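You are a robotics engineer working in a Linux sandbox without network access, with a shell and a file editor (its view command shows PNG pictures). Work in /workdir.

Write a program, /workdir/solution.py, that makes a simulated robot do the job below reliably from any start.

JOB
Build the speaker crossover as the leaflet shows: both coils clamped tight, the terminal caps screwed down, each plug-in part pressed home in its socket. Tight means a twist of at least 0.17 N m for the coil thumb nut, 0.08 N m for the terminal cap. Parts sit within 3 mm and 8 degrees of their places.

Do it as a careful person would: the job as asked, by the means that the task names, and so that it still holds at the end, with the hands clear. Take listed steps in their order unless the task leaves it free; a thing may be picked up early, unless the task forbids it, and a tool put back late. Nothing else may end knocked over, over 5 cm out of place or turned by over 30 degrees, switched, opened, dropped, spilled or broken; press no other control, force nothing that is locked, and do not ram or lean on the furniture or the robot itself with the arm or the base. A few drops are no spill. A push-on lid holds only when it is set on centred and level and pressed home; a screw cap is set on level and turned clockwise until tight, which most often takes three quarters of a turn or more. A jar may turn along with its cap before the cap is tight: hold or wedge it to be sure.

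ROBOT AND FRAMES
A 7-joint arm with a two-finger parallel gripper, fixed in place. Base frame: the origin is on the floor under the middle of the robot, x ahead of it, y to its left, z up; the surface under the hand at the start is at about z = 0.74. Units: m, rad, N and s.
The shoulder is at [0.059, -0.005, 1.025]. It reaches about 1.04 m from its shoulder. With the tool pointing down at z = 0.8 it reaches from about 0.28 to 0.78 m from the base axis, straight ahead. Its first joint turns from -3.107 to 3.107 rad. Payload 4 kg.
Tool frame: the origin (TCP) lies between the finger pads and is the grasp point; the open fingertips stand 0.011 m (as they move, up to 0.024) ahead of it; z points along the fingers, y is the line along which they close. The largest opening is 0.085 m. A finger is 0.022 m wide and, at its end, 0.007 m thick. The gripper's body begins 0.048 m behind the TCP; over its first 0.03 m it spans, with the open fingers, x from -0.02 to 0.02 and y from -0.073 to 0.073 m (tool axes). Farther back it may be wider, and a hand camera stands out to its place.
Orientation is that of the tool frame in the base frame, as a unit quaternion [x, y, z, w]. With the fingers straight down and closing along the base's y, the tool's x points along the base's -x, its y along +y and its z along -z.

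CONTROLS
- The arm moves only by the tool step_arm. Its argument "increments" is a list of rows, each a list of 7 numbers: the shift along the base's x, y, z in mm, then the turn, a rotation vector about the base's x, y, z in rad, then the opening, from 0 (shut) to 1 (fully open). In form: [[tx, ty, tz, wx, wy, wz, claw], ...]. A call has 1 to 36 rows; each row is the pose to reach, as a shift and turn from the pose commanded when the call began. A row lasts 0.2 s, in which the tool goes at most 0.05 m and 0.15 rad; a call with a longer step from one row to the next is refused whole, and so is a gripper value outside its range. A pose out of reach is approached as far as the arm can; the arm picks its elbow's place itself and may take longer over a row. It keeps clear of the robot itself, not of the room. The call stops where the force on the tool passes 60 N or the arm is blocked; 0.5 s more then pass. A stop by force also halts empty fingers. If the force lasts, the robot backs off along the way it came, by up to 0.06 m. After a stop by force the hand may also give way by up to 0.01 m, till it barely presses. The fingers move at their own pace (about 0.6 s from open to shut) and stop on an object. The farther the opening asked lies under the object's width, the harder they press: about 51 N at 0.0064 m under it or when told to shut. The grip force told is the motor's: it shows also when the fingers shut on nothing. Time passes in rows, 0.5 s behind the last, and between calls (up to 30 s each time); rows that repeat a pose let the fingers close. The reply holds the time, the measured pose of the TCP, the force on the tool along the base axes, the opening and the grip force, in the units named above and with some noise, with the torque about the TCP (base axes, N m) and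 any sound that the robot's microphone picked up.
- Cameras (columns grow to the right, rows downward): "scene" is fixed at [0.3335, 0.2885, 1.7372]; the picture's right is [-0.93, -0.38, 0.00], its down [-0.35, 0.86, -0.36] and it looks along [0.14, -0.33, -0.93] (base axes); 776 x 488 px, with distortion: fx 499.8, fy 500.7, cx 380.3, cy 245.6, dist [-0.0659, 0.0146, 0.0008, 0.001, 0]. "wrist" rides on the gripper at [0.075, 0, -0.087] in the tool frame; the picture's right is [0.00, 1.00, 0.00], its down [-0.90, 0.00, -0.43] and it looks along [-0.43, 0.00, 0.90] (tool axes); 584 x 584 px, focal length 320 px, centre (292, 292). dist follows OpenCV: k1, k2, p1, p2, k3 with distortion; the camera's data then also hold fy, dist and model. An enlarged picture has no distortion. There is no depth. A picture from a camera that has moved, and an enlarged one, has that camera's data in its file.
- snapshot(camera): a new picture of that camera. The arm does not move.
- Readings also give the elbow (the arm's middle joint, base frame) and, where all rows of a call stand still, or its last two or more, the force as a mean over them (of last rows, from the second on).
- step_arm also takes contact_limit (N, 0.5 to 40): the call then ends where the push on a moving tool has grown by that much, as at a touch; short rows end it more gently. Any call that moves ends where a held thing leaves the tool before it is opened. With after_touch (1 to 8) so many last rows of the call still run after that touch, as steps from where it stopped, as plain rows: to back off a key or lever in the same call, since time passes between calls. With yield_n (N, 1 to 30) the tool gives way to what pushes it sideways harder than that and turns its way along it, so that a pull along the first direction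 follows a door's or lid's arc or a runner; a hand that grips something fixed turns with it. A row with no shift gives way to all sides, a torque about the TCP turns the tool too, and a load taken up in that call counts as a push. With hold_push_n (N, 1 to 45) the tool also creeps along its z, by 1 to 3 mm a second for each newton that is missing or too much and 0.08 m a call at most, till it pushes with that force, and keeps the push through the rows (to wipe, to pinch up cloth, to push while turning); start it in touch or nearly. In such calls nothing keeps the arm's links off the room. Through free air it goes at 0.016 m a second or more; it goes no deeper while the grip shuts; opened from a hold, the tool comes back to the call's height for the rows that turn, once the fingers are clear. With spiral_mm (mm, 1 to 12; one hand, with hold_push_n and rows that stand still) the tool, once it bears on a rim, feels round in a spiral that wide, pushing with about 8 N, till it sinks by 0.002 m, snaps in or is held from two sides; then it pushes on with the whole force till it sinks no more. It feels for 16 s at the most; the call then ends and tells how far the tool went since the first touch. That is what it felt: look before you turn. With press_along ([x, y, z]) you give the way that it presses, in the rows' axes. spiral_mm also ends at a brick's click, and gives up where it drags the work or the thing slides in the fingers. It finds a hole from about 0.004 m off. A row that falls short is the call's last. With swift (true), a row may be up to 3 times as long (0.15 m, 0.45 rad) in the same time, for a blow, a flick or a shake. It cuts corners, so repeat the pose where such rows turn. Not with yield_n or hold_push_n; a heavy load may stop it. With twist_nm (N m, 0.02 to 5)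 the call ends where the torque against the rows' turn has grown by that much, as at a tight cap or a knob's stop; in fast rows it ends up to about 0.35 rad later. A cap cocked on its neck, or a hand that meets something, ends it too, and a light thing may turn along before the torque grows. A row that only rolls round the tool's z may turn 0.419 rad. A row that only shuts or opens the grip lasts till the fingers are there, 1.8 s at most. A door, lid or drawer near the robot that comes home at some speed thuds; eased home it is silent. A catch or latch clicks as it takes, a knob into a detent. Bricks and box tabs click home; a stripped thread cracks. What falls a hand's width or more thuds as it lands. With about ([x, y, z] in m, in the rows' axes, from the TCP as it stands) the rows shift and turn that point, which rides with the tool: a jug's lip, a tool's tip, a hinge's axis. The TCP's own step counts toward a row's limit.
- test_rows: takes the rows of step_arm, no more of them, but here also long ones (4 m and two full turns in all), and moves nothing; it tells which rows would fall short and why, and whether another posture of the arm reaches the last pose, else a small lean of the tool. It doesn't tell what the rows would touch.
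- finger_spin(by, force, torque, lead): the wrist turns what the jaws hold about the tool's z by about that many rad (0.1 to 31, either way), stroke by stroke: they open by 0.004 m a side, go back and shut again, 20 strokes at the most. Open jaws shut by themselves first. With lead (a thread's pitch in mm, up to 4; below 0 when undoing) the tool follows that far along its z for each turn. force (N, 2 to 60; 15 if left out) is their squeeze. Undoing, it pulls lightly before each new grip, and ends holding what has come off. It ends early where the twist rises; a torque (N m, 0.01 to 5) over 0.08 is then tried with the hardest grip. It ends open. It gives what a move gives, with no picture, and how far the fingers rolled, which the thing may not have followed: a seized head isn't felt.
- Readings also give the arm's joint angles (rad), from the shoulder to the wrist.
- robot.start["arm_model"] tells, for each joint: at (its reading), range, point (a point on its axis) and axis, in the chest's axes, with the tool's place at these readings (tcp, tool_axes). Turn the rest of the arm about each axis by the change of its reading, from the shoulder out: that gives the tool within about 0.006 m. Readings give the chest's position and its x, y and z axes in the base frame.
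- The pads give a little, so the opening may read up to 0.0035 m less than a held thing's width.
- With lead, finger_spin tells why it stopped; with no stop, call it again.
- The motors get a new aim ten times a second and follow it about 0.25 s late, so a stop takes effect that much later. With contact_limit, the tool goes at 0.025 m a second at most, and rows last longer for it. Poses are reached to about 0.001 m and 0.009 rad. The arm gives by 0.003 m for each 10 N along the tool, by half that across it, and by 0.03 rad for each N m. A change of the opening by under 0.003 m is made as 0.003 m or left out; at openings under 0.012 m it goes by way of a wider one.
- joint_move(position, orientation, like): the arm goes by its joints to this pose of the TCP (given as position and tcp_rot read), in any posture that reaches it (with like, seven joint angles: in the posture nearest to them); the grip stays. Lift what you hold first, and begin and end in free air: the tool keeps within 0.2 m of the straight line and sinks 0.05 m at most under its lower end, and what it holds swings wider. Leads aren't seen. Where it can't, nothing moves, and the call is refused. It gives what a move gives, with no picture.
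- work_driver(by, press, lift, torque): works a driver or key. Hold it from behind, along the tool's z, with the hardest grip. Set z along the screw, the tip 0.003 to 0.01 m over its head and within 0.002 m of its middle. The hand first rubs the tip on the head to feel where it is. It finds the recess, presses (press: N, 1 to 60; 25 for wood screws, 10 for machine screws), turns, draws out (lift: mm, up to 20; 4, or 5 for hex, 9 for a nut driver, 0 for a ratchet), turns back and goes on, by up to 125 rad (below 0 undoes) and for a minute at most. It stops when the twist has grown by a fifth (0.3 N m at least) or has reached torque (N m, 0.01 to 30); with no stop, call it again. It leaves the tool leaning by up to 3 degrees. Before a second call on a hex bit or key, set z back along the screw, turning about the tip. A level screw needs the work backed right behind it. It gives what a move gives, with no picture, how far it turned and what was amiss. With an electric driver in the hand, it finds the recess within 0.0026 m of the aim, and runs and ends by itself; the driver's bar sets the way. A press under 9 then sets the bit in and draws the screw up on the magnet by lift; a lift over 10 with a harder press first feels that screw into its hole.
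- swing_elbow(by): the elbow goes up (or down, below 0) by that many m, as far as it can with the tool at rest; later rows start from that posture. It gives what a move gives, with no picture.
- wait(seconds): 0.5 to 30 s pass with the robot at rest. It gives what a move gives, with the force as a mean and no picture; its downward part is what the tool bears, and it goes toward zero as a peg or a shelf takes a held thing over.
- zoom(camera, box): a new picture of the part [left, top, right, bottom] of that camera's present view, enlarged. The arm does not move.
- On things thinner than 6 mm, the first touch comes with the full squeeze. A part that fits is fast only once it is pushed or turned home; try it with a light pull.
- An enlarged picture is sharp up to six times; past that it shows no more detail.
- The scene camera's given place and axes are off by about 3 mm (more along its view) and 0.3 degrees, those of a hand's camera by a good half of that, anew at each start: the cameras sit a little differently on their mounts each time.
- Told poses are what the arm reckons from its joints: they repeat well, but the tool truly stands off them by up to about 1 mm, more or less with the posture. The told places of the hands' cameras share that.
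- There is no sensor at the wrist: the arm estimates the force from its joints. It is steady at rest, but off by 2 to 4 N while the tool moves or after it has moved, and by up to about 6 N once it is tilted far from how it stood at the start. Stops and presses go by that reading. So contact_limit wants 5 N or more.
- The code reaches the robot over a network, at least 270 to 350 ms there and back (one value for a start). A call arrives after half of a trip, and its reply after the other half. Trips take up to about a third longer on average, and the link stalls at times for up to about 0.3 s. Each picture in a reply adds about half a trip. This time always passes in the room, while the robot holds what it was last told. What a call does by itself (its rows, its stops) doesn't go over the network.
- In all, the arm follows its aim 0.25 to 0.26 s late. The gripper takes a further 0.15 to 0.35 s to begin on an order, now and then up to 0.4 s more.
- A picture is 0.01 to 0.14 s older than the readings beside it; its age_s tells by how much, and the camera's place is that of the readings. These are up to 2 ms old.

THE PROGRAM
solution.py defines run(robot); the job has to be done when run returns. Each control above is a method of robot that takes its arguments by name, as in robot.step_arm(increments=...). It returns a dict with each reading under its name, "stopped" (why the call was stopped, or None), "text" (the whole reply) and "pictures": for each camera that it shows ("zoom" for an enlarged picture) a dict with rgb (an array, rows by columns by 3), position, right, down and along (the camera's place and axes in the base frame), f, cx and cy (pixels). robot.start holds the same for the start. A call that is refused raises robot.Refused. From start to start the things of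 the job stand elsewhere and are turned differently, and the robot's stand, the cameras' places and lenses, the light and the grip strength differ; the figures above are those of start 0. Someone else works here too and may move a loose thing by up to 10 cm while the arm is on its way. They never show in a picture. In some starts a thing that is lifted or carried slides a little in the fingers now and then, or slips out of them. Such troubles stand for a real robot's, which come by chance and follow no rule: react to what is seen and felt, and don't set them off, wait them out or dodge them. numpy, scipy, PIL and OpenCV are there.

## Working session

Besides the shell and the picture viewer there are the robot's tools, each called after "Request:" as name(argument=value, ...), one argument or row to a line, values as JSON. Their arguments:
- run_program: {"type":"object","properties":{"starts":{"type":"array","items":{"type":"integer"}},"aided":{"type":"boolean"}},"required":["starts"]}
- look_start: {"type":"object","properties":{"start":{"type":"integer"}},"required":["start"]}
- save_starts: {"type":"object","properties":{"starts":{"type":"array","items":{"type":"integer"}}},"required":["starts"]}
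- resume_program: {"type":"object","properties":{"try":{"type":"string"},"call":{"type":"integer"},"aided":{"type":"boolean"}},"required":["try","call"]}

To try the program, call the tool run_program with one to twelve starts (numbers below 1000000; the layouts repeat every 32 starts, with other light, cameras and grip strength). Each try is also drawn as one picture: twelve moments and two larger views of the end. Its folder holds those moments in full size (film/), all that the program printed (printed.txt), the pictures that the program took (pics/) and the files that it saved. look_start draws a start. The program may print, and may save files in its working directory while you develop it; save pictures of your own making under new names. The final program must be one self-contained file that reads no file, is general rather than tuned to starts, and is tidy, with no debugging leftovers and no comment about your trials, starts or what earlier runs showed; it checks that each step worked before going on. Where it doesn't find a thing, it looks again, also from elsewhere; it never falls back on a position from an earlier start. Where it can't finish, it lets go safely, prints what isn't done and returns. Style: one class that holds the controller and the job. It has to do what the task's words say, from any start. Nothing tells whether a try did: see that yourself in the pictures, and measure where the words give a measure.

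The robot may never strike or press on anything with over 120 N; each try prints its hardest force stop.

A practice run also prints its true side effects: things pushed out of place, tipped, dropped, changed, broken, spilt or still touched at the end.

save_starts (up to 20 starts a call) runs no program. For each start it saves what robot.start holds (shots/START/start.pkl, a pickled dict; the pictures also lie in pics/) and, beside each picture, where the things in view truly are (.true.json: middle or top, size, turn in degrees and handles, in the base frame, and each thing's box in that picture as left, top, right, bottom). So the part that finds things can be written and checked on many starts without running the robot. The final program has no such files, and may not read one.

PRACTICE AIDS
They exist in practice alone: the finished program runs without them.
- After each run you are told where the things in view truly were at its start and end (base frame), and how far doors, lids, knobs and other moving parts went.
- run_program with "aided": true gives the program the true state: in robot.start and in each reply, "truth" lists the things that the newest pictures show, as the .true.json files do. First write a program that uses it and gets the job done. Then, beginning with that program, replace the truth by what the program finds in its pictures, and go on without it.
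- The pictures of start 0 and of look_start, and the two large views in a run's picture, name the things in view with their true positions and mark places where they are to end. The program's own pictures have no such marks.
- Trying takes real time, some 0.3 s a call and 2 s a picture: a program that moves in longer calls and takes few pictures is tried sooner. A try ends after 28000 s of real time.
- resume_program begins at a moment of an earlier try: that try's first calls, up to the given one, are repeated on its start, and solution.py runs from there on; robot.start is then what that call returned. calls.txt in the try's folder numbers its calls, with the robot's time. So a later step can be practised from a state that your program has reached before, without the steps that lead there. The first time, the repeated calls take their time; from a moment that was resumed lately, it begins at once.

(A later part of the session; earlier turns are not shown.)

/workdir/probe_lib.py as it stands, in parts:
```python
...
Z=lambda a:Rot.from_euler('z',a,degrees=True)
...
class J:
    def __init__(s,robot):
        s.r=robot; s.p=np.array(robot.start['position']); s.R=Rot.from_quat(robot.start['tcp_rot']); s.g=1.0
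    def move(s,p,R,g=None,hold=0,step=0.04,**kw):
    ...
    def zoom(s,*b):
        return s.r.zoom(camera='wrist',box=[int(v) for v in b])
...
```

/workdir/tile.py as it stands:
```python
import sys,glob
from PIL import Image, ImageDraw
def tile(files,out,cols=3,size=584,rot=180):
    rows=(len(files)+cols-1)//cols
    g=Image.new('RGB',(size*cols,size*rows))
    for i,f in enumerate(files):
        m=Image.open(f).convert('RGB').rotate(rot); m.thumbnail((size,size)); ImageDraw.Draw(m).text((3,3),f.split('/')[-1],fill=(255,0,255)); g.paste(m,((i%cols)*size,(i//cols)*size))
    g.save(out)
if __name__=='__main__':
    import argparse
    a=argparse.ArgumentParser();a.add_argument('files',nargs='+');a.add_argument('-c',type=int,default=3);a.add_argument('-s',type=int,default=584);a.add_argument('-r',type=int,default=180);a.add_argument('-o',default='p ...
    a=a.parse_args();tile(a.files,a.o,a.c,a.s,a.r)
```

View /workdir/pics/a.png

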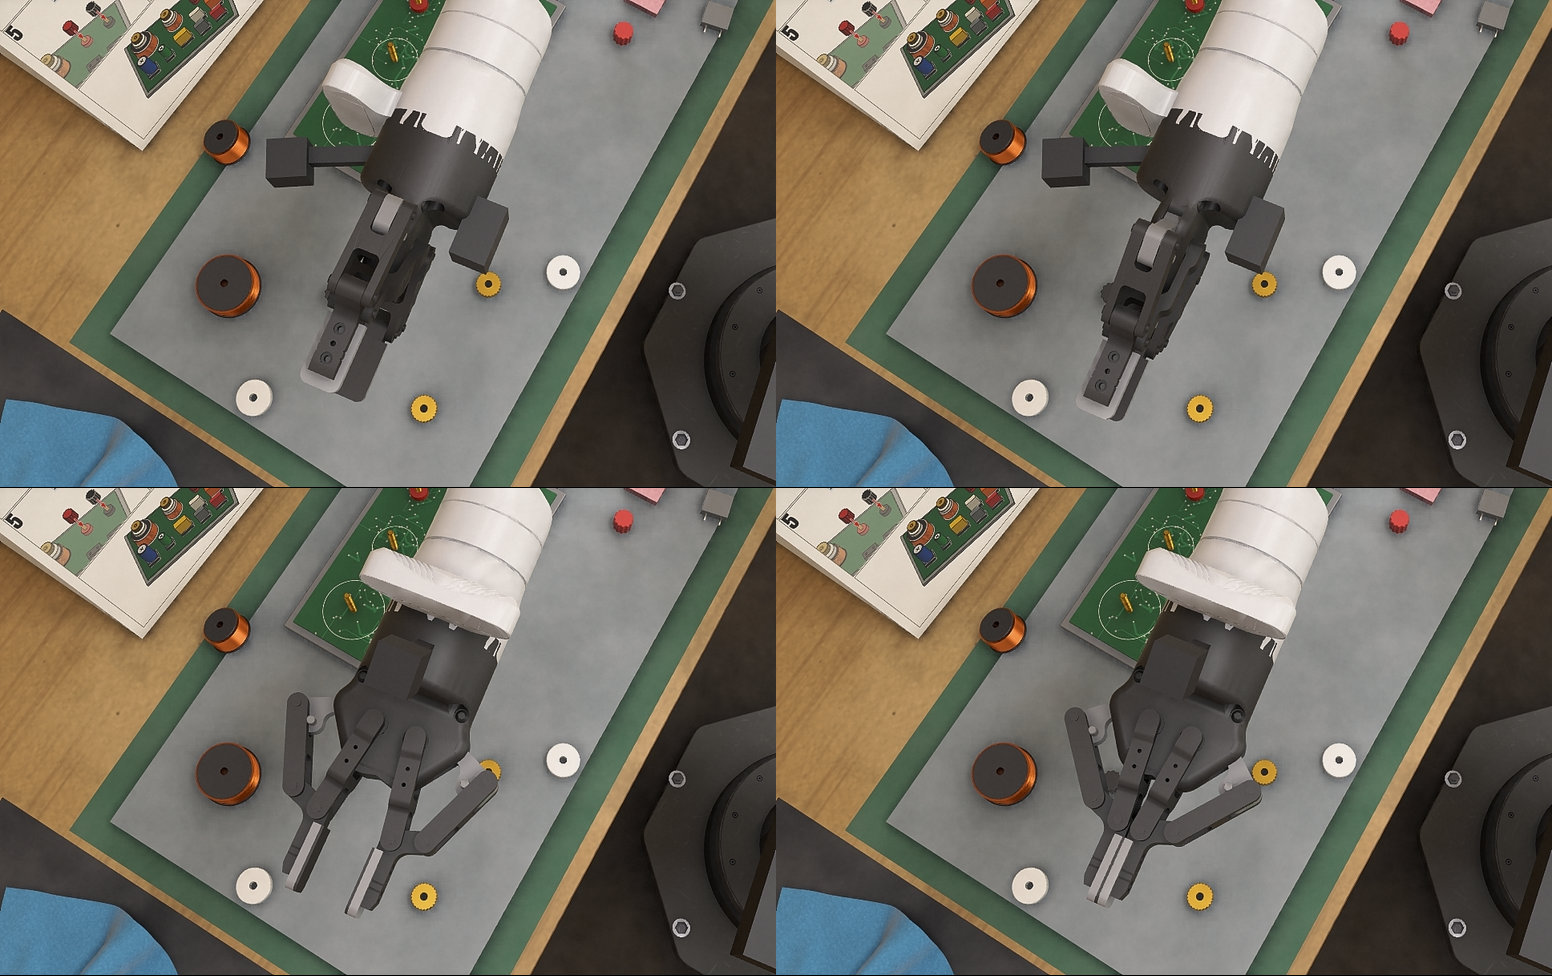

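```bash
cd /workdir; cat > /tmp/g.py <<'EOF'
import pickle,numpy as np,cv2
from scipy.spatial.transform import Rotation as Rot
out=pickle.load(open('runs/005_start0/board0.pkl','rb'))
G=[(out[i][2]['zoom'],out[i+1][1]) for i in range(len(out)) if out[i][0]=='grip']
def rect(pic,r,plane,off):
    R=Rot.from_quat(r['tcp_rot']);p=np.array(r['position'])
    S=4
    a,b=np.meshgrid(np.arange(-100,100,1/S),np.arange(-180,40,1/S))
    P=np.stack([a,0*a+off,b],-1) if plane=='x' else np.stack([0*a+off,a,b],-1)
    P=R.apply(P.reshape(-1,3)/1000)+p-pic['position']
    z=P@pic['along'];u=pic['cx']+pic['f']*(P@pic['right'])/z;v=pic['cy']+pic['f']*(P@pic['down'])/z
    im=cv2.remap(pic['rgb'],u.reshape(a.shape).astype('f4'),v.reshape(a.shape).astype('f4'),cv2.INTER_CUBIC)
    im=(255*(im/255.)**0.6).astype('u1')
    for k in range(-100,100,20):
        cv2.line(im,((k+100)*S,0),((k+100)*S,880),(255,0,0) if k==0 else (0,120,255),1);cv2.putText(im,str(k),((k+100)*S+2,12),0,0.4,(255,0,0))
    for k in range(-180,40,20):
        cv2.line(im,(0,(k+180)*S),(800,(k+180)*S),(255,0,0) if k==0 else (0,120,255),1);cv2.putText(im,str(k),(2,(k+180)*S-2),0,0.4,(255,0,0))
    return im
cv2.imwrite('pics/a.png',np.hstack([rect(*G[1],'x',0),rect(*G[2],'y',10)])[...,::-1])
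EOF
python3 /tmp/g.py
```

```text
(no output)
```

View /workdir/pics/a.png

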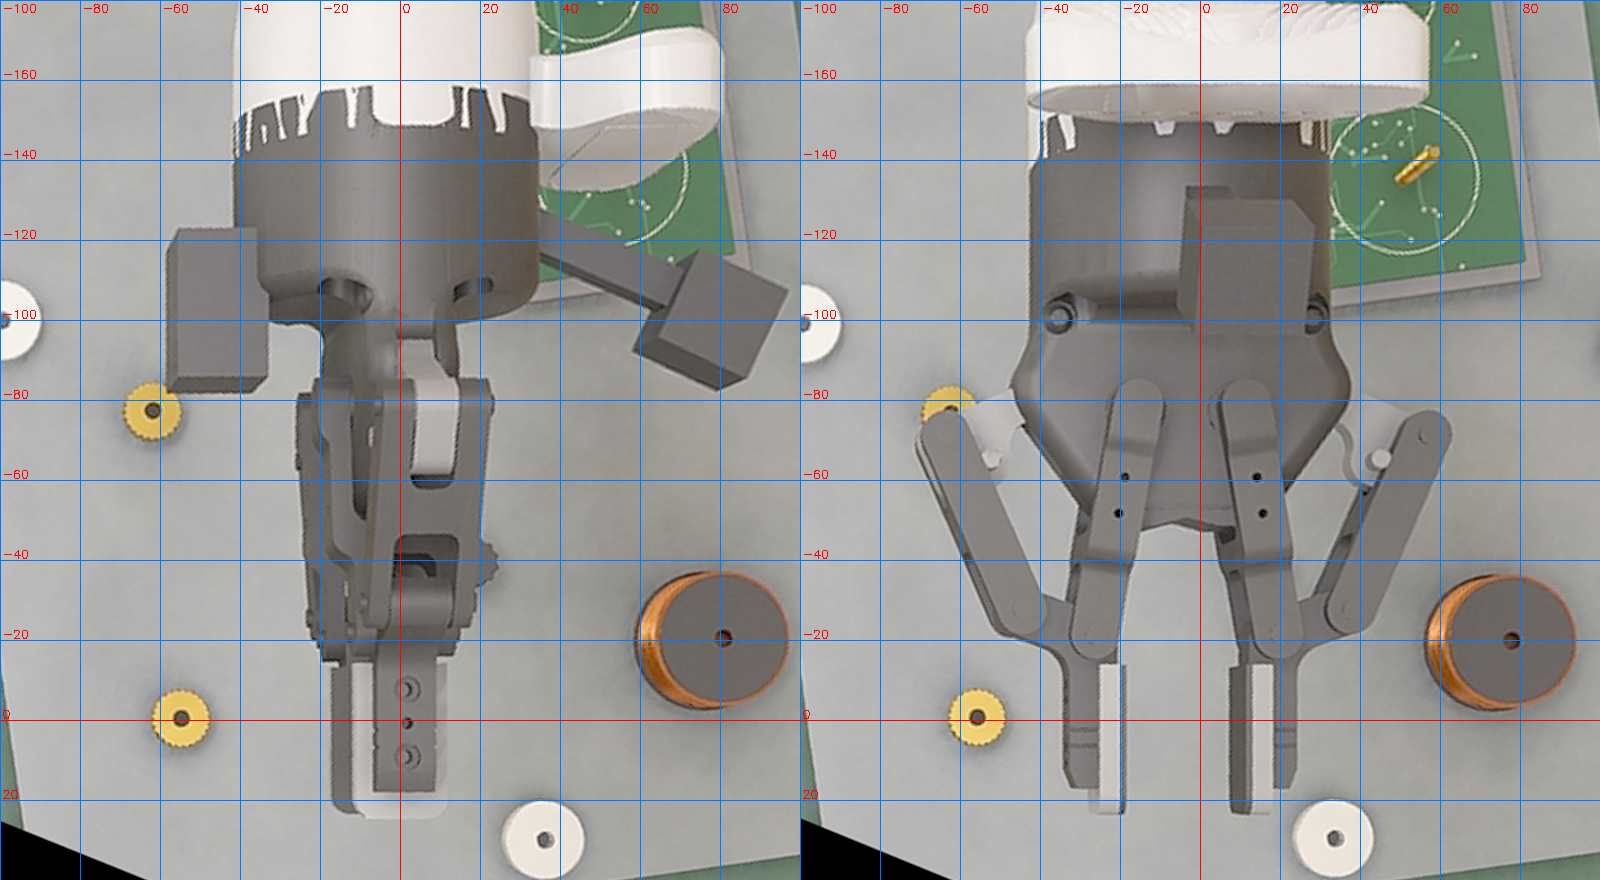

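```bash
cd /workdir
cat > /tmp/g.py <<'EOF'
import pickle,numpy as np,cv2
from scipy.spatial.transform import Rotation as Rot
out=pickle.load(open('runs/005_start0/board0.pkl','rb'))
P=[o[2]['wrist'] for o in out if o[0]=='board']
for o in out:
    if o[0]=='board':
        R=Rot.from_quat(o[1]['tcp_rot']) if 'tcp_rot' in o[1] else None
        print(list(o[1].keys()), o[2]['wrist']['position']); break
print([t for t in out[0][1]['truth'] if 'board' in t['name'] or 'leaf' in t['name']])
def ortho(pic,z,S=4):
    u,v=np.meshgrid(np.arange(-125,125,1/S),np.arange(80,-80,-1/S))
    c,s=np.cos(np.radians(-98)),np.sin(np.radians(-98))
    X=np.stack([0.555+(c*u-s*v)/1000,-0.008+(s*u+c*v)/1000,0*u+z],-1)-pic['position']
    d=X@pic['along'];a=pic['cx']+pic['f']*(X@pic['right'])/d;b=pic['cy']+pic['f']*(X@pic['down'])/d
    return cv2.remap(pic['rgb'],a.astype('f4'),b.astype('f4'),cv2.INTER_CUBIC)
im=ortho(P[0],0.765,6)
for k in range(-120,125,20):
    cv2.line(im,((k+125)*6,0),((k+125)*6,960),(0,120,255),1);cv2.putText(im,str(k),((k+125)*6+2,12),0,0.4,(255,0,0))
for k in range(-80,80,20):
    cv2.line(im,(0,(80-k)*6),(1500,(80-k)*6),(0,120,255),1);cv2.putText(im,str(k),(2,(80-k)*6-2),0,0.4,(255,0,0))
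cv2.imwrite('pics/a.png',im[...,::-1])
EOF
python3 /tmp/g.py
```

```text
['stopped', 'text', 'taken', 'truth'] [ 0.5155 -0.0021  0.9774]
[{'name': 'crossover board', 'centre': [0.555, -0.008, 0.777], 'size': [0.25, 0.164, 0.056], 'yaw': -98.0, 'tilt': 0, 'foot_top_z': [0.749, 0.805]}]
```

View /workdir/pics/a.png

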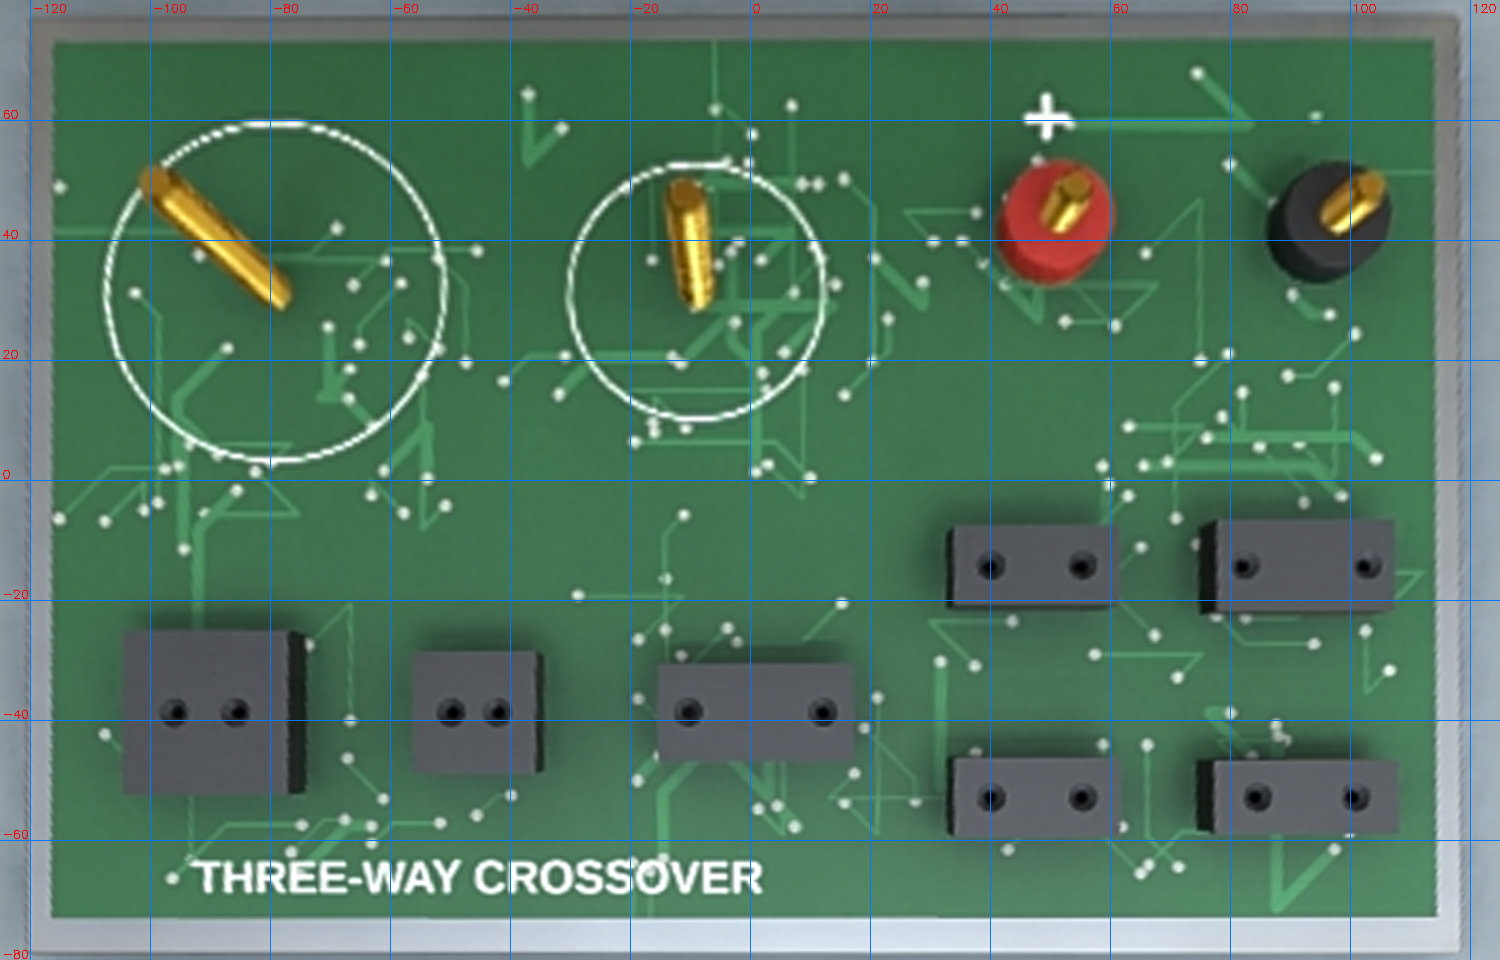

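```bash
cd /workdir; cat > /tmp/ba.py <<'EOF'
import pickle,numpy as np,cv2
from scipy.spatial.transform import Rotation as Rot
from scipy.optimize import least_squares
out=pickle.load(open('runs/005_start0/board0.pkl','rb'))
Zs=[o[2]['zoom'] for o in out if o[0]=='boardzoom']
c,s=np.cos(np.radians(-98)),np.sin(np.radians(-98))
def W(u,v,z): return np.stack([0.555+(c*u-s*v)/1000,-0.008+(s*u+c*v)/1000,0*u+z],-1)
def proj(pic,X):
    X=X-pic['position'];d=X@pic['along'];return np.stack([pic['cx']+pic['f']*(X@pic['right'])/d,pic['cy']+pic['f']*(X@pic['down'])/d],-1)
H=np.array([(-96,-39),(-85.5,-39),(-49.5,-39),(-42,-39),(-10,-39),(12,-39),(40,-14),(55,-14),(82,-14),(103,-14),(40,-53),(55,-53),(84.5,-53),(100.5,-53)],float)
H=(H-[1,0])*0.98
tiles=[];obs=[]
S=10
for k,pic in enumerate(Zs):
    for i,h in enumerate(H):
        u,v=np.meshgrid(np.arange(-6,6.01,1/S),np.arange(-6,6.01,1/S))
        q=proj(pic,W(u+h[0],v+h[1],0.769))
        if q.min()<0 or q.max()>583: continue
        im=cv2.remap(pic['rgb'],q[...,0].astype('f4'),q[...,1].astype('f4'),cv2.INTER_CUBIC)
        g=im.mean(2).astype('f4')
        gx,gy=cv2.Sobel(cv2.GaussianBlur(g,(0,0),1),5,1,0),cv2.Sobel(cv2.GaussianBlur(g,(0,0),1),5,0,1)
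        tiles.append(np.clip(im*2.2,0,255).astype('u1'))
n=len(tiles);print(n)
tiles=tiles[:70]
cv2.imwrite('pics/a.png',np.vstack([np.hstack(tiles[r*10:r*10+10]) for r in range(5)])[...,::-1])
EOF
python3 /tmp/ba.py
```

```text
101
```

View /workdir/pics/a.png

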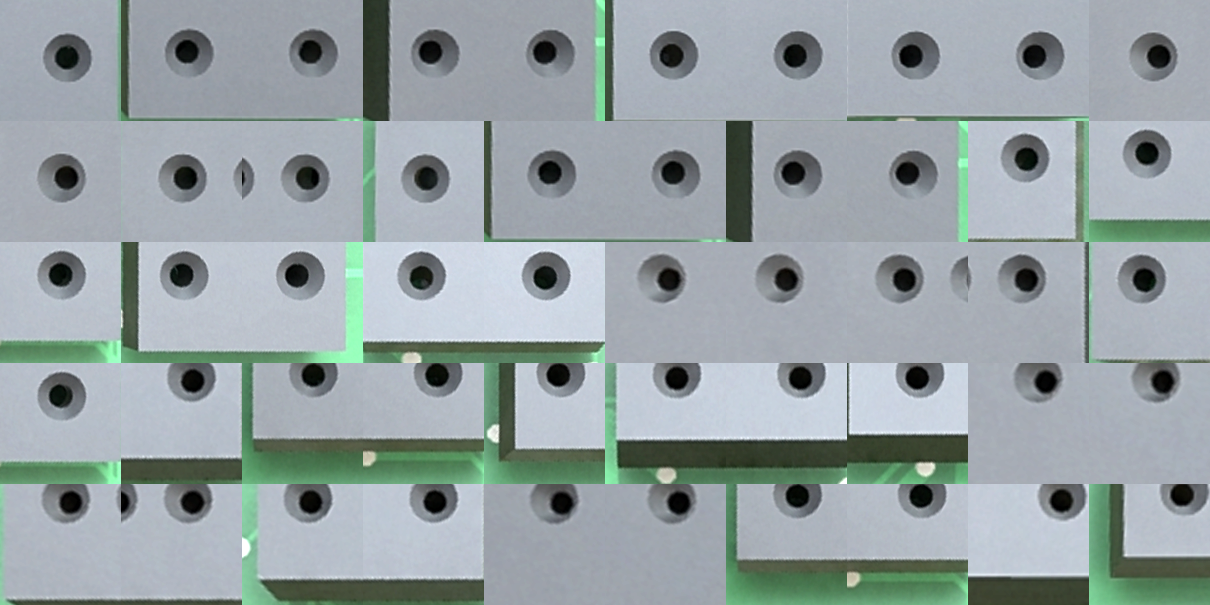

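```bash
cd /workdir; cat > /tmp/ba.py <<'EOF'
import pickle,numpy as np,cv2
from scipy.spatial.transform import Rotation as Rot
from scipy.optimize import least_squares
np.set_printoptions(precision=2,suppress=True,linewidth=150)
out=pickle.load(open('runs/005_start0/board0.pkl','rb'))
Zs=[o[2]['zoom'] for o in out if o[0]=='boardzoom']
c,s=np.cos(np.radians(-98)),np.sin(np.radians(-98))
def W(u,v,z): return np.stack([0.555+(c*u-s*v)/1000,-0.008+(s*u+c*v)/1000,0*u+z],-1)
def proj(pic,X,cal=np.zeros(7)):
    A=np.array([pic['right'],pic['down'],pic['along']])
    Y=(X-pic['position'])@A.T
    Y=Rot.from_rotvec(cal[3:6]*1e-3).apply((Y-cal[:3]*1e-3).reshape(-1,3)).reshape(Y.shape)
    return np.array([pic['cx'],pic['cy']])+pic['f']*(1+cal[6]*1e-3)*Y[...,:2]/Y[...,2:]
H=np.array([(-96,-39),(-85.5,-39),(-49.5,-39),(-42,-39),(-10,-39),(12,-39),(40,-14),(55,-14),(82,-14),(103,-14),(40,-53),(55,-53),(84.5,-53),(100.5,-53)],float)
H=(H-[1,0])*0.98
obs=[]
S=10
for k,pic in enumerate(Zs):
    for i,h in enumerate(H):
        u,v=np.meshgrid(np.arange(-7,7.01,1/S),np.arange(-7,7.01,1/S))
        X=W(u+h[0],v+h[1]-2,0.768)
        q=proj(pic,X)
        if q.min()<0 or q.max()>583: continue
        im=cv2.remap(pic['rgb'],q[...,0].astype('f4'),q[...,1].astype('f4'),cv2.INTER_LINEAR)
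        g=cv2.GaussianBlur(im.mean(2).astype('f4'),(0,0),1)
        n,lab,st,ce=cv2.connectedComponentsWithStats((g<0.33*np.median(g)).astype('u1'))
        cand=[(np.hypot(*(ce[j]-70)),j) for j in range(1,n) if 330<st[j,4]<560 and max(st[j,2:4])<28]
        if not cand: continue
        d,j=min(cand)
        if d>37: continue
        obs.append((k,i,q[lab==j].mean(0)))
print(len(obs))
def res(x,usef=0):
    cal=x[:7].copy(); cal[6]*=usef; P=x[8:].reshape(-1,2); X=W(P[:,0],P[:,1],0.768+x[7]*1e-3)
    return np.concatenate([(proj(Zs[k],X[i:i+1],cal)[0]-q)/Zs[k]['f']*220 for k,i,q in obs]+[x[:3]/1.7*0.1,x[3:6]/3*0.1,x[6:7]*0.01])
for usef in (0,1):
    r=least_squares(res,np.r_[np.zeros(8),H.ravel()],args=(usef,),loss='soft_l1',f_scale=0.3)
    print('cal',r.x[:8],'rms mm',np.sqrt(np.mean(r.fun**2)));print(r.x[8:].reshape(-1,2).T)
    e=r.fun[:2*len(obs)].reshape(-1,2); ks=np.array([o[0]//4 for o in obs])
    for v in range(6): print(v,(ks==v).sum(),e[ks==v].mean(0),e[ks==v].std(0))
pickle.dump(r.x,open('/tmp/ba.pkl','wb'))
EOF
python3 /tmp/ba.py
```

```text
62
cal [-0.72 -2.91 -2.28  3.21  2.92  1.01  0.   -3.77] rms mm 0.7579494078320304
[[-95.1  -84.94 -48.95 -41.39  -9.33  13.17  41.27  56.64  83.78 104.26  41.31  56.67  85.86 102.23]
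 [-41.46 -41.43 -41.41 -41.44 -41.39 -41.41 -16.88 -16.84 -16.82 -16.8  -55.7  -55.7  -55.73 -55.63]]
0 17 [0.   0.03] [0.03 0.03]
1 12 [ 0.16 -0.  ] [0.03 0.06]
2 17 [-0.09 -0.05] [0.04 0.03]
3 0 [nan nan] [nan nan]
4 1 [4.89 7.11] [0. 0.]
5 15 [-0.05  0.  ] [0.04 0.04]
cal [-0.72 -2.67 -2.19  2.89  2.94  1.04 -1.73 -3.26] rms mm 0.759009538991116
[[-95.02 -84.86 -48.9  -41.35  -9.32  13.16  41.24  56.58  83.7  104.18  41.27  56.62  85.79 102.15]
 [-41.42 -41.39 -41.38 -41.4  -41.36 -41.38 -16.87 -16.83 -16.81 -16.79 -55.65 -55.65 -55.68 -55.6 ]]
0 17 [0.   0.03] [0.03 0.03]
1 12 [ 0.15 -0.  ] [0.03 0.06]
2 17 [-0.09 -0.05] [0.04 0.03]
3 0 [nan nan] [nan nan]
4 1 [4.9  7.12] [0. 0.]
5 15 [-0.04  0.01] [0.04 0.04]/tmp/ba.py:40: RuntimeWarning: Mean of empty slice.
  for v in range(6): print(v,(ks==v).sum(),e[ks==v].mean(0),e[ks==v].std(0))
numpy/_core/_methods.py:136: RuntimeWarning: invalid value encountered in divide
  ret = um.true_divide(
numpy/_core/_methods.py:222: RuntimeWarning: Degrees of freedom <= 0 for slice
  ret = _var(a, axis=axis, dtype=dtype, out=out, ddof=ddof,
numpy/_core/_methods.py:180: RuntimeWarning: invalid value encountered in divide
  arrmean = um.true_divide(arrmean, div, out=arrmean,
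numpy/_core/_methods.py:211: RuntimeWarning: invalid value encountered in divide
  ret = um.true_divide(
```

```bash
cd /workdir; python3 - <<'EOF'
import re
s=open('/tmp/ba.py').read()
s=s.replace("obs=[]\nS=10","x0=pickle.load(open('/tmp/ba.pkl','rb'));H=x0[8:].reshape(-1,2)\nobs=[]\nS=10")
s=s.replace("X=W(u+h[0],v+h[1]-2,0.768)\n        q=proj(pic,X)","X=W(u+h[0],v+h[1],0.768+x0[7]/1000)\n        q=proj(pic,X,x0[:7])")
s=s.replace("np.arange(-7,7.01,1/S)","np.arange(-3,3.01,1/S)").replace("ce[j]-70","ce[j]-30").replace("for usef in (0,1)","for usef in (1,0)").replace("/tmp/ba.pkl','wb'","/tmp/ba2.pkl','wb'")
s+='''
cal=r.x[:7].copy();cal[6]=0
def ortho(pic,z,c0,h=16,S=10):
    u,v=np.meshgrid(np.arange(-h,h,1/S),np.arange(h,-h,-1/S))
    q=proj(pic,W(u+c0[0],v+c0[1],z),cal)
    if q[len(q)//2,len(q)//2].min()<40 or q[len(q)//2,len(q)//2].max()>543: return None
    im=cv2.remap(pic['rgb'],q[...,0].astype('f4'),q[...,1].astype('f4'),cv2.INTER_CUBIC)
    cv2.circle(im,(h*S,h*S),25,(255,0,255),1);cv2.circle(im,(h*S,h*S),90,(255,0,255),1)
    return im
if __name__=='__main__':
  rows=[]
  for c0,z in (((-78,29.3),0.805),((-8,29.3),0.801),((50,39.3),0.778),((95,39.3),0.778)):
    t=[x for x in (ortho(p,z,c0,12) for p in Zs) if x is not None][:7]
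    rows.append(np.hstack(t+[0*t[0]]*(7-len(t))))
  cv2.imwrite('pics/a.png',np.vstack(rows)[...,::-1])
'''
open('/tmp/ba2.py','w').write(s)
EOF
python3 /tmp/ba2.py
```

```text
107
cal [ -1.12 -11.82 -14.15   2.01   2.18   1.16  -6.71 -65.07] rms mm 0.11446045731054459
[[-126.1  -112.58  -64.85  -54.67  -12.33   17.53   54.77   75.11  111.07  138.2    54.82   75.17  113.84  135.58]
 [ -55.01  -55.    -54.99  -54.99  -54.95  -54.91  -22.37  -22.33  -22.31  -22.28  -73.86  -73.82  -73.79  -73.85]]
0 18 [0.03 0.02] [0.03 0.03]
1 14 [ 0.12 -0.05] [0.03 0.11]
2 17 [-0.06  0.1 ] [0.03 0.03]
3 19 [ 0.05 -0.14] [0.05 0.03]
4 20 [-0.04 -0.03] [0.03 0.02]
5 19 [-0.07  0.1 ] [0.07 0.03]
cal [ -1.24 -15.   -17.51   3.88   2.03   0.93  -0.   -79.71] rms mm 0.1266010218731992
[[-132.74 -118.5   -68.25  -57.54  -12.98   18.44   57.64   79.05  116.88  145.42   57.68   79.1   119.81  142.64]
 [ -57.88  -57.86  -57.85  -57.85  -57.81  -57.77  -23.54  -23.5   -23.49  -23.47  -77.73  -77.7   -77.67  -77.73]]
0 18 [0.03 0.02] [0.03 0.03]
1 14 [ 0.13 -0.03] [0.04 0.07]
2 17 [-0.05  0.09] [0.01 0.02]
3 19 [ 0.05 -0.15] [0.02 0.03]
4 20 [-0.04 -0.05] [0.04 0.02]
5 19 [-0.1  0.1] [0.05 0.06]
```

View /workdir/pics/a.png

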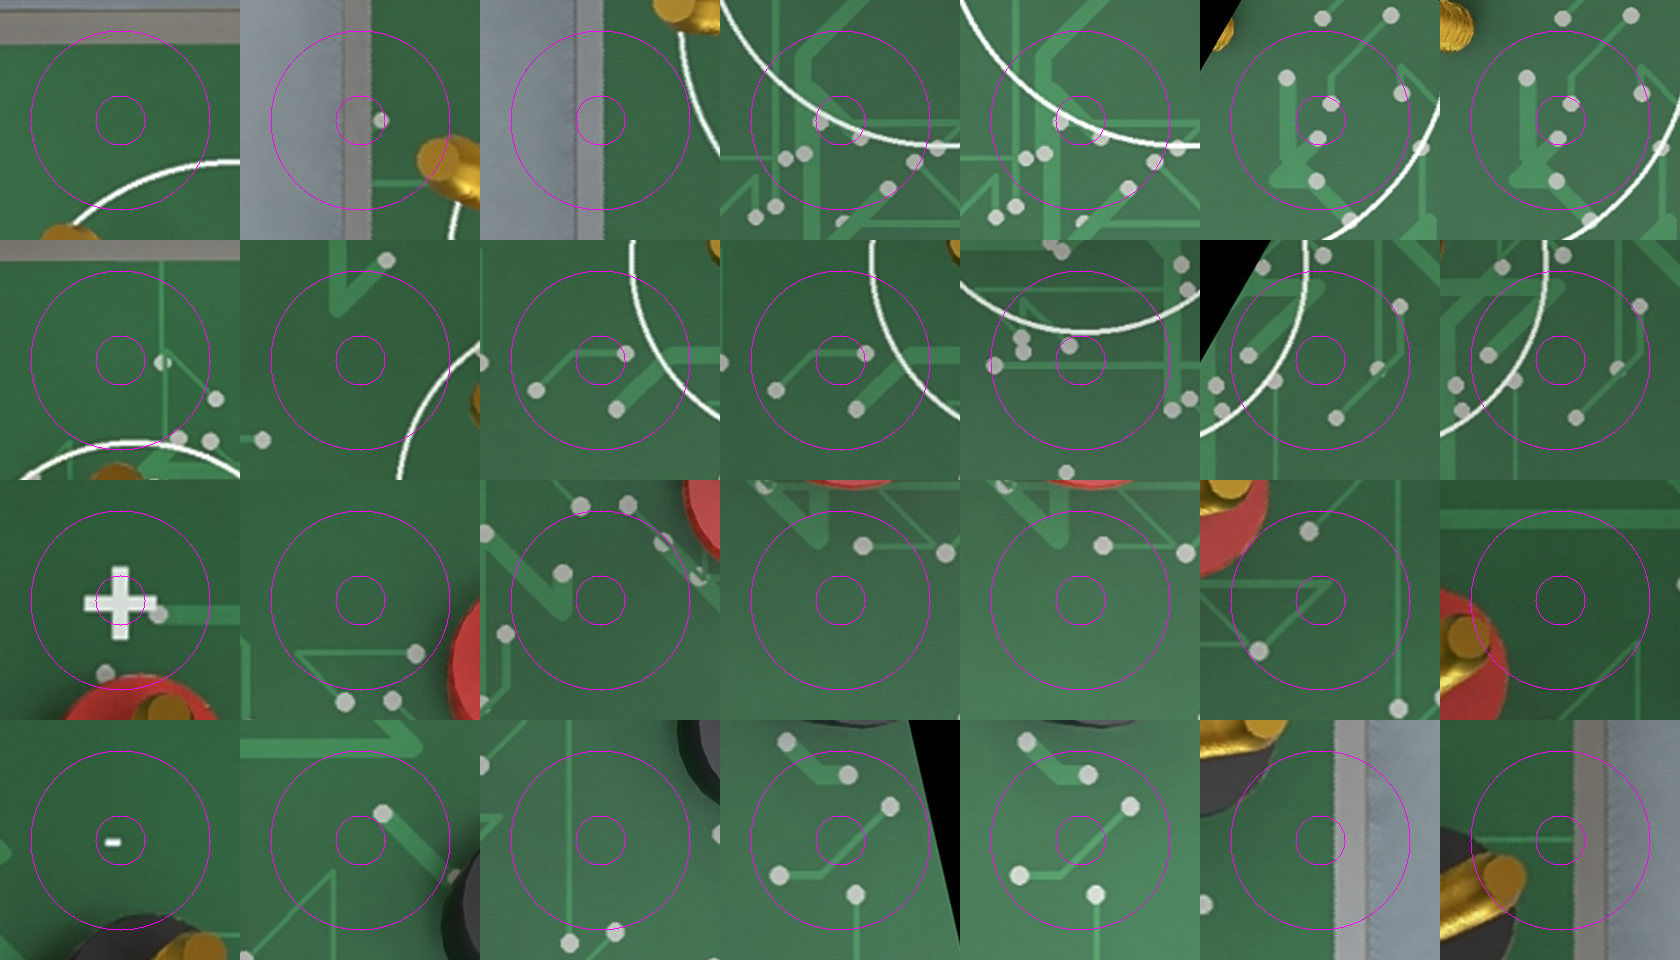

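```bash
cd /workdir; cat > /tmp/ba3.py <<'EOF'
exec(open('/tmp/ba2.py').read().split('def res(')[0])
SO=[(-88,-40,10),(-44,-40,7.5),(2,-40,22),(48,-16,15),(92,-16,20),(48,-54,15),(92,-54,16)]
HM=np.array([(u+s*p/2,v) for u,v,p in SO for s in (-1,1)])
def B(x,u,v,z):
    a=np.radians(-98)+x[9]*1e-3;c,s=np.cos(a),np.sin(a)
    return np.stack([0.555+(x[7]+c*u-s*v)/1000,-0.008+(x[8]+s*u+c*v)/1000,0*u+z],-1)
def res(x):
    cal=x[:7].copy(); cal[6]=0; X=B(x,HM[:,0],HM[:,1],0.768+x[6]*1e-3)
    return np.concatenate([(proj(Zs[k],X[i:i+1],cal)[0]-q)/Zs[k]['f']*220 for k,i,q in obs]+[x[:3]/1.7*0.3,x[3:6]/3*0.3])
r=least_squares(res,np.zeros(10),loss='soft_l1',f_scale=0.3);x=r.x
print(x,np.sqrt(np.mean(r.fun**2)))
cal=np.r_[x[:6],0]
def ortho(pic,z,c0,h=16,S=10):
    u,v=np.meshgrid(np.arange(-h,h,1/S),np.arange(h,-h,-1/S))
    q=proj(pic,B(x,u+c0[0],v+c0[1],z),cal)
    if q[len(q)//2,len(q)//2].min()<40 or q[len(q)//2,len(q)//2].max()>543: return None
    im=cv2.remap(pic['rgb'],q[...,0].astype('f4'),q[...,1].astype('f4'),cv2.INTER_CUBIC)
    cv2.circle(im,(h*S,h*S),25,(255,0,255),1);cv2.circle(im,(h*S,h*S),90,(255,0,255),1)
    return im
rows=[]
for c0,z in (((-76,30),0.805),((-8,30),0.801),((48,40),0.780),((92,40),0.780),((92,40),0.770)):
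    t=[x for x in (ortho(p,z,c0,12) for p in Zs) if x is not None][:7]
    rows.append(np.hstack(t+[0*t[0]]*(7-len(t))))
cv2.imwrite('pics/a.png',np.vstack(rows)[...,::-1])
EOF
python3 /tmp/ba3.py
```

```text
107
[-0.78 -2.12 -1.43  2.19  2.64  0.76  0.56 -0.56  0.17  0.13] 0.1487723102723928
```

View /workdir/pics/a.png

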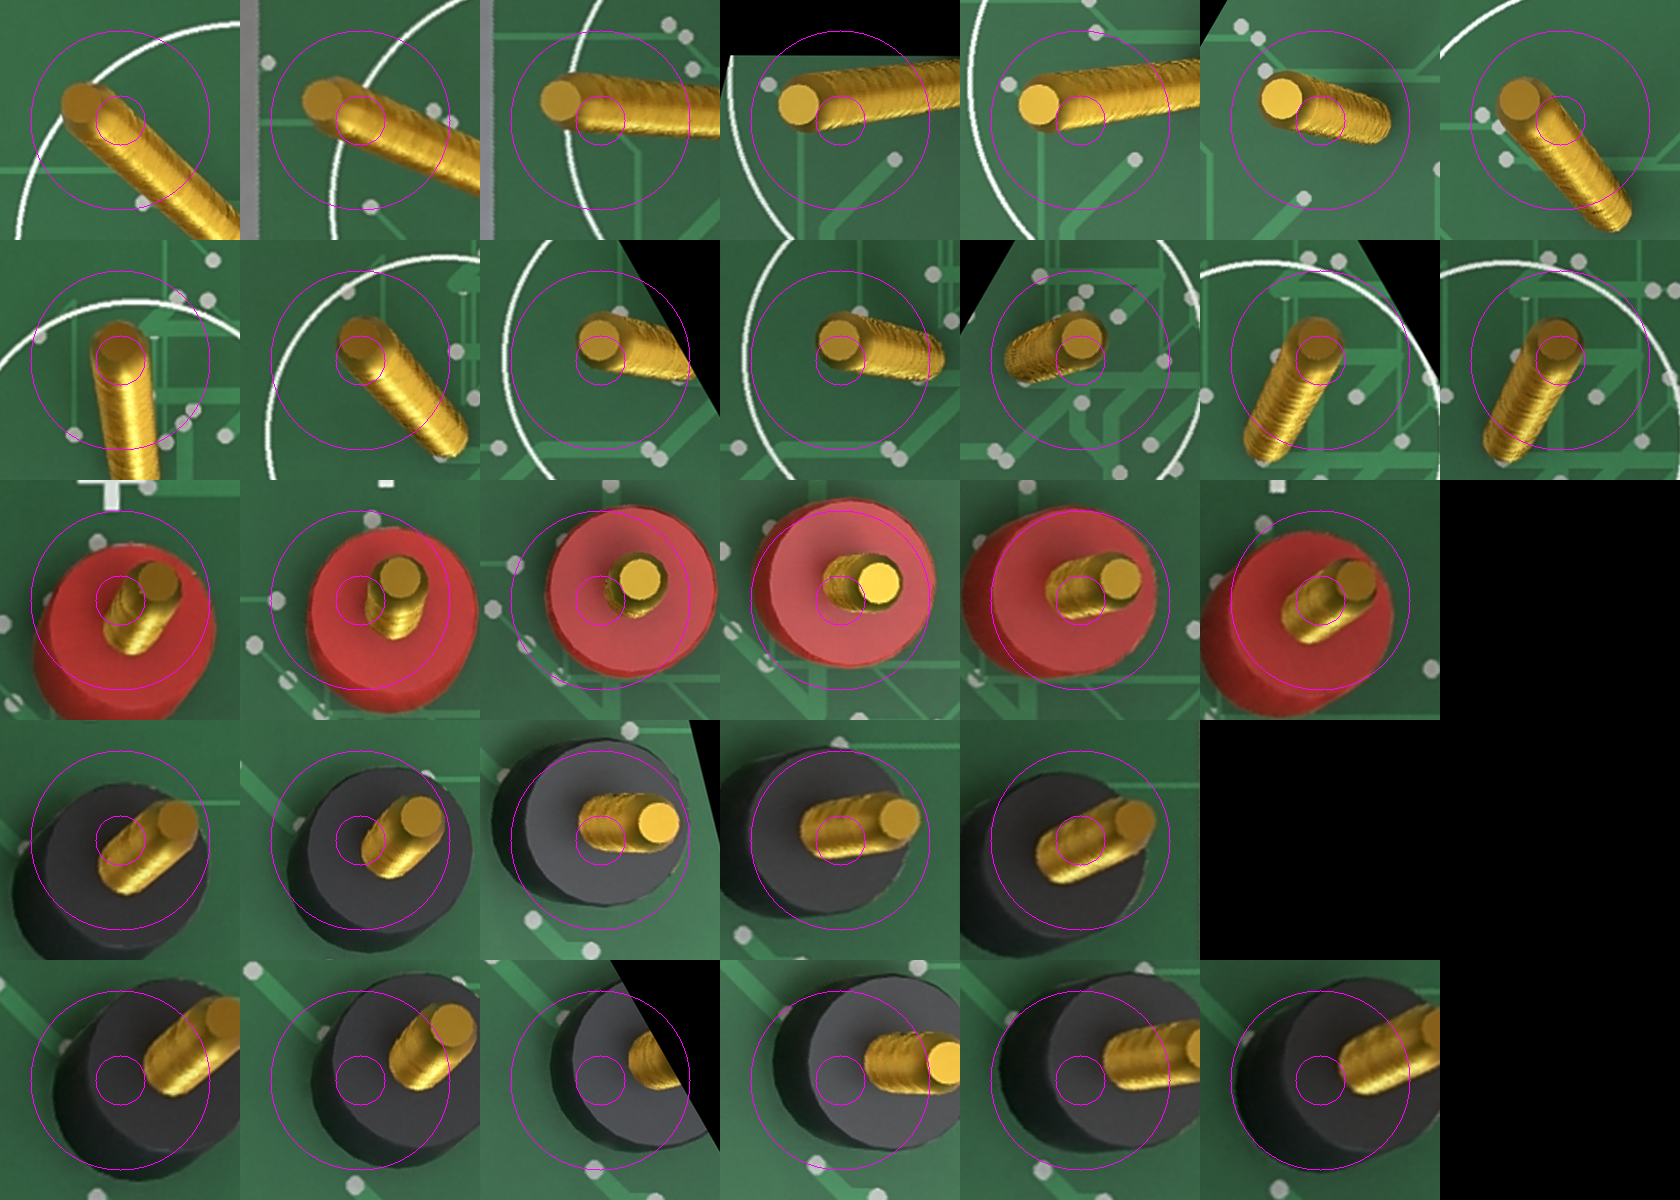

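```bash
cd /workdir
cat probe_lib.py > solution.py; cat >> solution.py <<'EOF'
import pickle
def proj(pic,P):
    d=np.array(P)-pic['position']; z=d@pic['along']
    return np.array([pic['cx']+pic['f']*(d@pic['right'])/z, pic['cy']+pic['f']*(d@pic['down'])/z])
def run(robot):
    j=J(robot); out=[]
    def keep(r,tag):
        out.append((tag,{k:v for k,v in r.items() if k!='pictures'},r['pictures']))
    T=robot.start['truth']
    for yaw in (0,100):
      for t in sorted(T,key=lambda t:t['centre'][1]*(1 if yaw==0 else -1)):
        if 'board' in t['name']: continue
        c=np.array(t['centre']); R=Z(yaw)*D
        p=c+np.array([0,0,0.075])
        if c[0]>0.68: p[0]-=0.02
        j.move(p+[0,0,0.0],R,hold=1)
        cam={'position':p+R.apply([0.075,0,-0.087]),'right':R.apply([0,1,0]),'down':R.apply([-.903,0,-.4296]),'along':R.apply([-.4296,0,.903]),'f':319.6,'cx':292,'cy':292}
        q=proj(cam,c);h=60
        keep(j.zoom(q[0]-h,q[1]-h,q[0]+h,q[1]+h),t)
    pickle.dump(out,open('parts0.pkl','wb'))
EOF
```

```text
(no output)
```

Request:
run_program(
  starts=[0],
  aided=true,
)

```text
start 0: the program ran to its end; ended at 85 s after 60 calls; force stops 0; side effects: none; picture: runs/006_start0/film.png
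truly, at the start (base frame, m): large copper coil middle [0.635, 0.247, 0.762], turned 157.0 degrees; coil clamp disc middle [0.572, 0.323, 0.753], turned 9.0 degrees; small copper coil middle [0.701, 0.129, 0.757], turned 11.0 degrees; coil clamp disc middle [0.365, 0.123, 0.753], turned -20.0 degrees; coil thumb nut middle [0.422, 0.158, 0.755], turned 3.0 degrees; coil thumb nut middle [0.432, 0.276, 0.755], turned 4.0 degrees; terminal cap middle [0.395, -0.113, 0.758], turned -135.0 degrees; terminal cap middle [0.543, 0.217, 0.758], turned 73.0 degrees; bass capacitor middle [0.703, -0.096, 0.753], turned -16.0 degrees; midrange capacitor middle [0.66, -0.217, 0.749], turned 9.0 degrees; film capacitor middle [0.604, -0.188, 0.756], turned -99.0 degrees; cement resistor middle [0.389, -0.367, 0.745], turned -118.0 degrees; cement resistor middle [0.316, -0.161, 0.754], turned 3.0 degrees; speaker relay middle [0.338, -0.28, 0.758], turned -121.0 degrees; speaker fuse middle [0.483, -0.324, 0.754], turned 65.0 degrees; grey job board middle [0.5, 0.0, 0.749], turned -98.0 degrees
truly, at the end (base frame, m): large copper coil middle [0.635, 0.247, 0.762], turned 157.0 degrees; coil clamp disc middle [0.572, 0.323, 0.753], turned 9.0 degrees; small copper coil middle [0.701, 0.129, 0.757], turned 11.0 degrees; coil clamp disc middle [0.365, 0.123, 0.753], turned -20.0 degrees; coil thumb nut middle [0.422, 0.158, 0.755], turned 3.0 degrees; coil thumb nut middle [0.432, 0.276, 0.755], turned 4.0 degrees; terminal cap middle [0.395, -0.113, 0.758], turned -135.0 degrees; terminal cap middle [0.543, 0.217, 0.758], turned 73.0 degrees; bass capacitor middle [0.703, -0.096, 0.753], turned -16.0 degrees; midrange capacitor middle [0.66, -0.217, 0.749], turned 9.0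 degrees; film capacitor middle [0.604, -0.188, 0.756], turned -99.0 degrees; cement resistor middle [0.389, -0.367, 0.745], turned -118.0 degrees; cement resistor middle [0.316, -0.161, 0.754], turned 3.0 degrees; speaker relay middle [0.338, -0.28, 0.758], turned -121.0 degrees; speaker fuse middle [0.483, -0.324, 0.754], turned 65.0 degrees; green signal lead middle [0.576, -0.473, 0.742]
.001, -0.001] | wrist_force: [1.4, -0.8, -0.2] | wrist_torque: [0.24, 0.08, 0.04] | width: 0.0852 | gripper_force: 0.2
move time: 52.8 | position: [0.5423, 0.2172, 0.8326] | tcp_rot: [0.766, -0.643, 0.0, -0.002] | wrist_force: [2.2, 0.2, 1.0] | wrist_torque: [0.05, 0.24, -0.16] | width: 0.0852 | gripper_force: 0.2
move time: 55.2 | position: [0.4221, 0.1582, 0.8302] | tcp_rot: [0.766, -0.643, 0.0, -0.002] | wrist_force: [0.2, 1.1, 0.2] | wrist_torque: [-0.15, 0.03, -0.04] | width: 0.0852 | gripper_force: 0.0
move time: 58.2 | position: [0.6813, 0.1289, 0.832] | tcp_rot: [0.766, -0.643, -0.001, -0.001] | wrist_force: [1.2, 0.7, 0.8] | wrist_torque: [-0.19, 0.1, -0.06] | width: 0.0852 | gripper_force: 0.0
move time: 61.4 | position: [0.365, 0.123, 0.8278] | tcp_rot: [0.766, -0.643, 0.0, -0.002] | wrist_force: [1.8, 0.2, -0.3] | wrist_torque: [0.01, 0.19, -0.02] | width: 0.0852 | gripper_force: 0.0
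move time: 65.1 | position: [0.6834, -0.0962, 0.8281] | tcp_rot: [0.766, -0.643, 0.0, -0.001] | wrist_force: [1.7, -0.1, -0.2] | wrist_torque: [0.02, 0.24, -0.15] | width: 0.0852 | gripper_force: 0.0
move time: 68.3 | position: [0.3948, -0.1127, 0.8331] | tcp_rot: [0.766, -0.643, 0.001, -0.001] | wrist_force: [2.0, 0.9, 0.5] | wrist_torque: [-0.04, 0.25, -0.05] | width: 0.0852 | gripper_force: 0.2
move time: 70.5 | position: [0.3156, -0.1609, 0.8292] | tcp_rot: [0.766, -0.643, 0.0, -0.002] | wrist_force: [1.5, -0.8, 1.5] | wrist_torque: [0.25, 0.24, -0.21] | width: 0.0852 | gripper_force: 0.0
move time: 73.9 | position: [0.6041, -0.1875, 0.8308] | tcp_rot: [0.766, -0.643, 0.0, -0.001] | wrist_force: [0.6, 0.3, -0.8] | wrist_torque: [-0.18, 0.1, 0.07] | width: 0.0852 | gripper_force: 0.2
move time: 75.9 | position: [0.6594, -0.217, 0.8231] | tcp_rot: [0.766, -0.643, -0.001, -0.001] | wrist_force: [1.4, 0.5, 1.4] | wrist_torque: [-0.07, 0.15, 0.1] | width: 0.0852 | gripper_force: 0.1
move time: 79.3 | position: [0.3375, -0.28, 0.8329] | tcp_rot: [0.766, -0.643, 0.001, -0.001] | wrist_force: [1.2, 0.2, 0.1] | wrist_torque: [0.06, 0.12, 0.02] | width: 0.0852 | gripper_force: 0.1
move time: 81.8 | position: [0.4833, -0.3235, 0.8289] | tcp_rot: [0.766, -0.643, -0.001, -0.001] | wrist_force: [1.1, 0.5, 1.1] | wrist_torque: [0.06, -0.06, 0.04] | width: 0.0852 | gripper_force: 0.0
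move time: 84.0 | position: [0.3885, -0.3666, 0.82] | tcp_rot: [0.766, -0.643, 0.0, -0.002] | wrist_force: [2.3, 0.2, 0.5] | wrist_torque: [0.08, 0.27, -0.05] | width: 0.0852 | gripper_force: 0.0
```

```bash
cd /workdir; d=$(ls -d runs/* | tail -1); python3 tile.py $(ls $d/pics/*zoom.png | head -15) -c 5 -s 380
```

```text
(no output)
```

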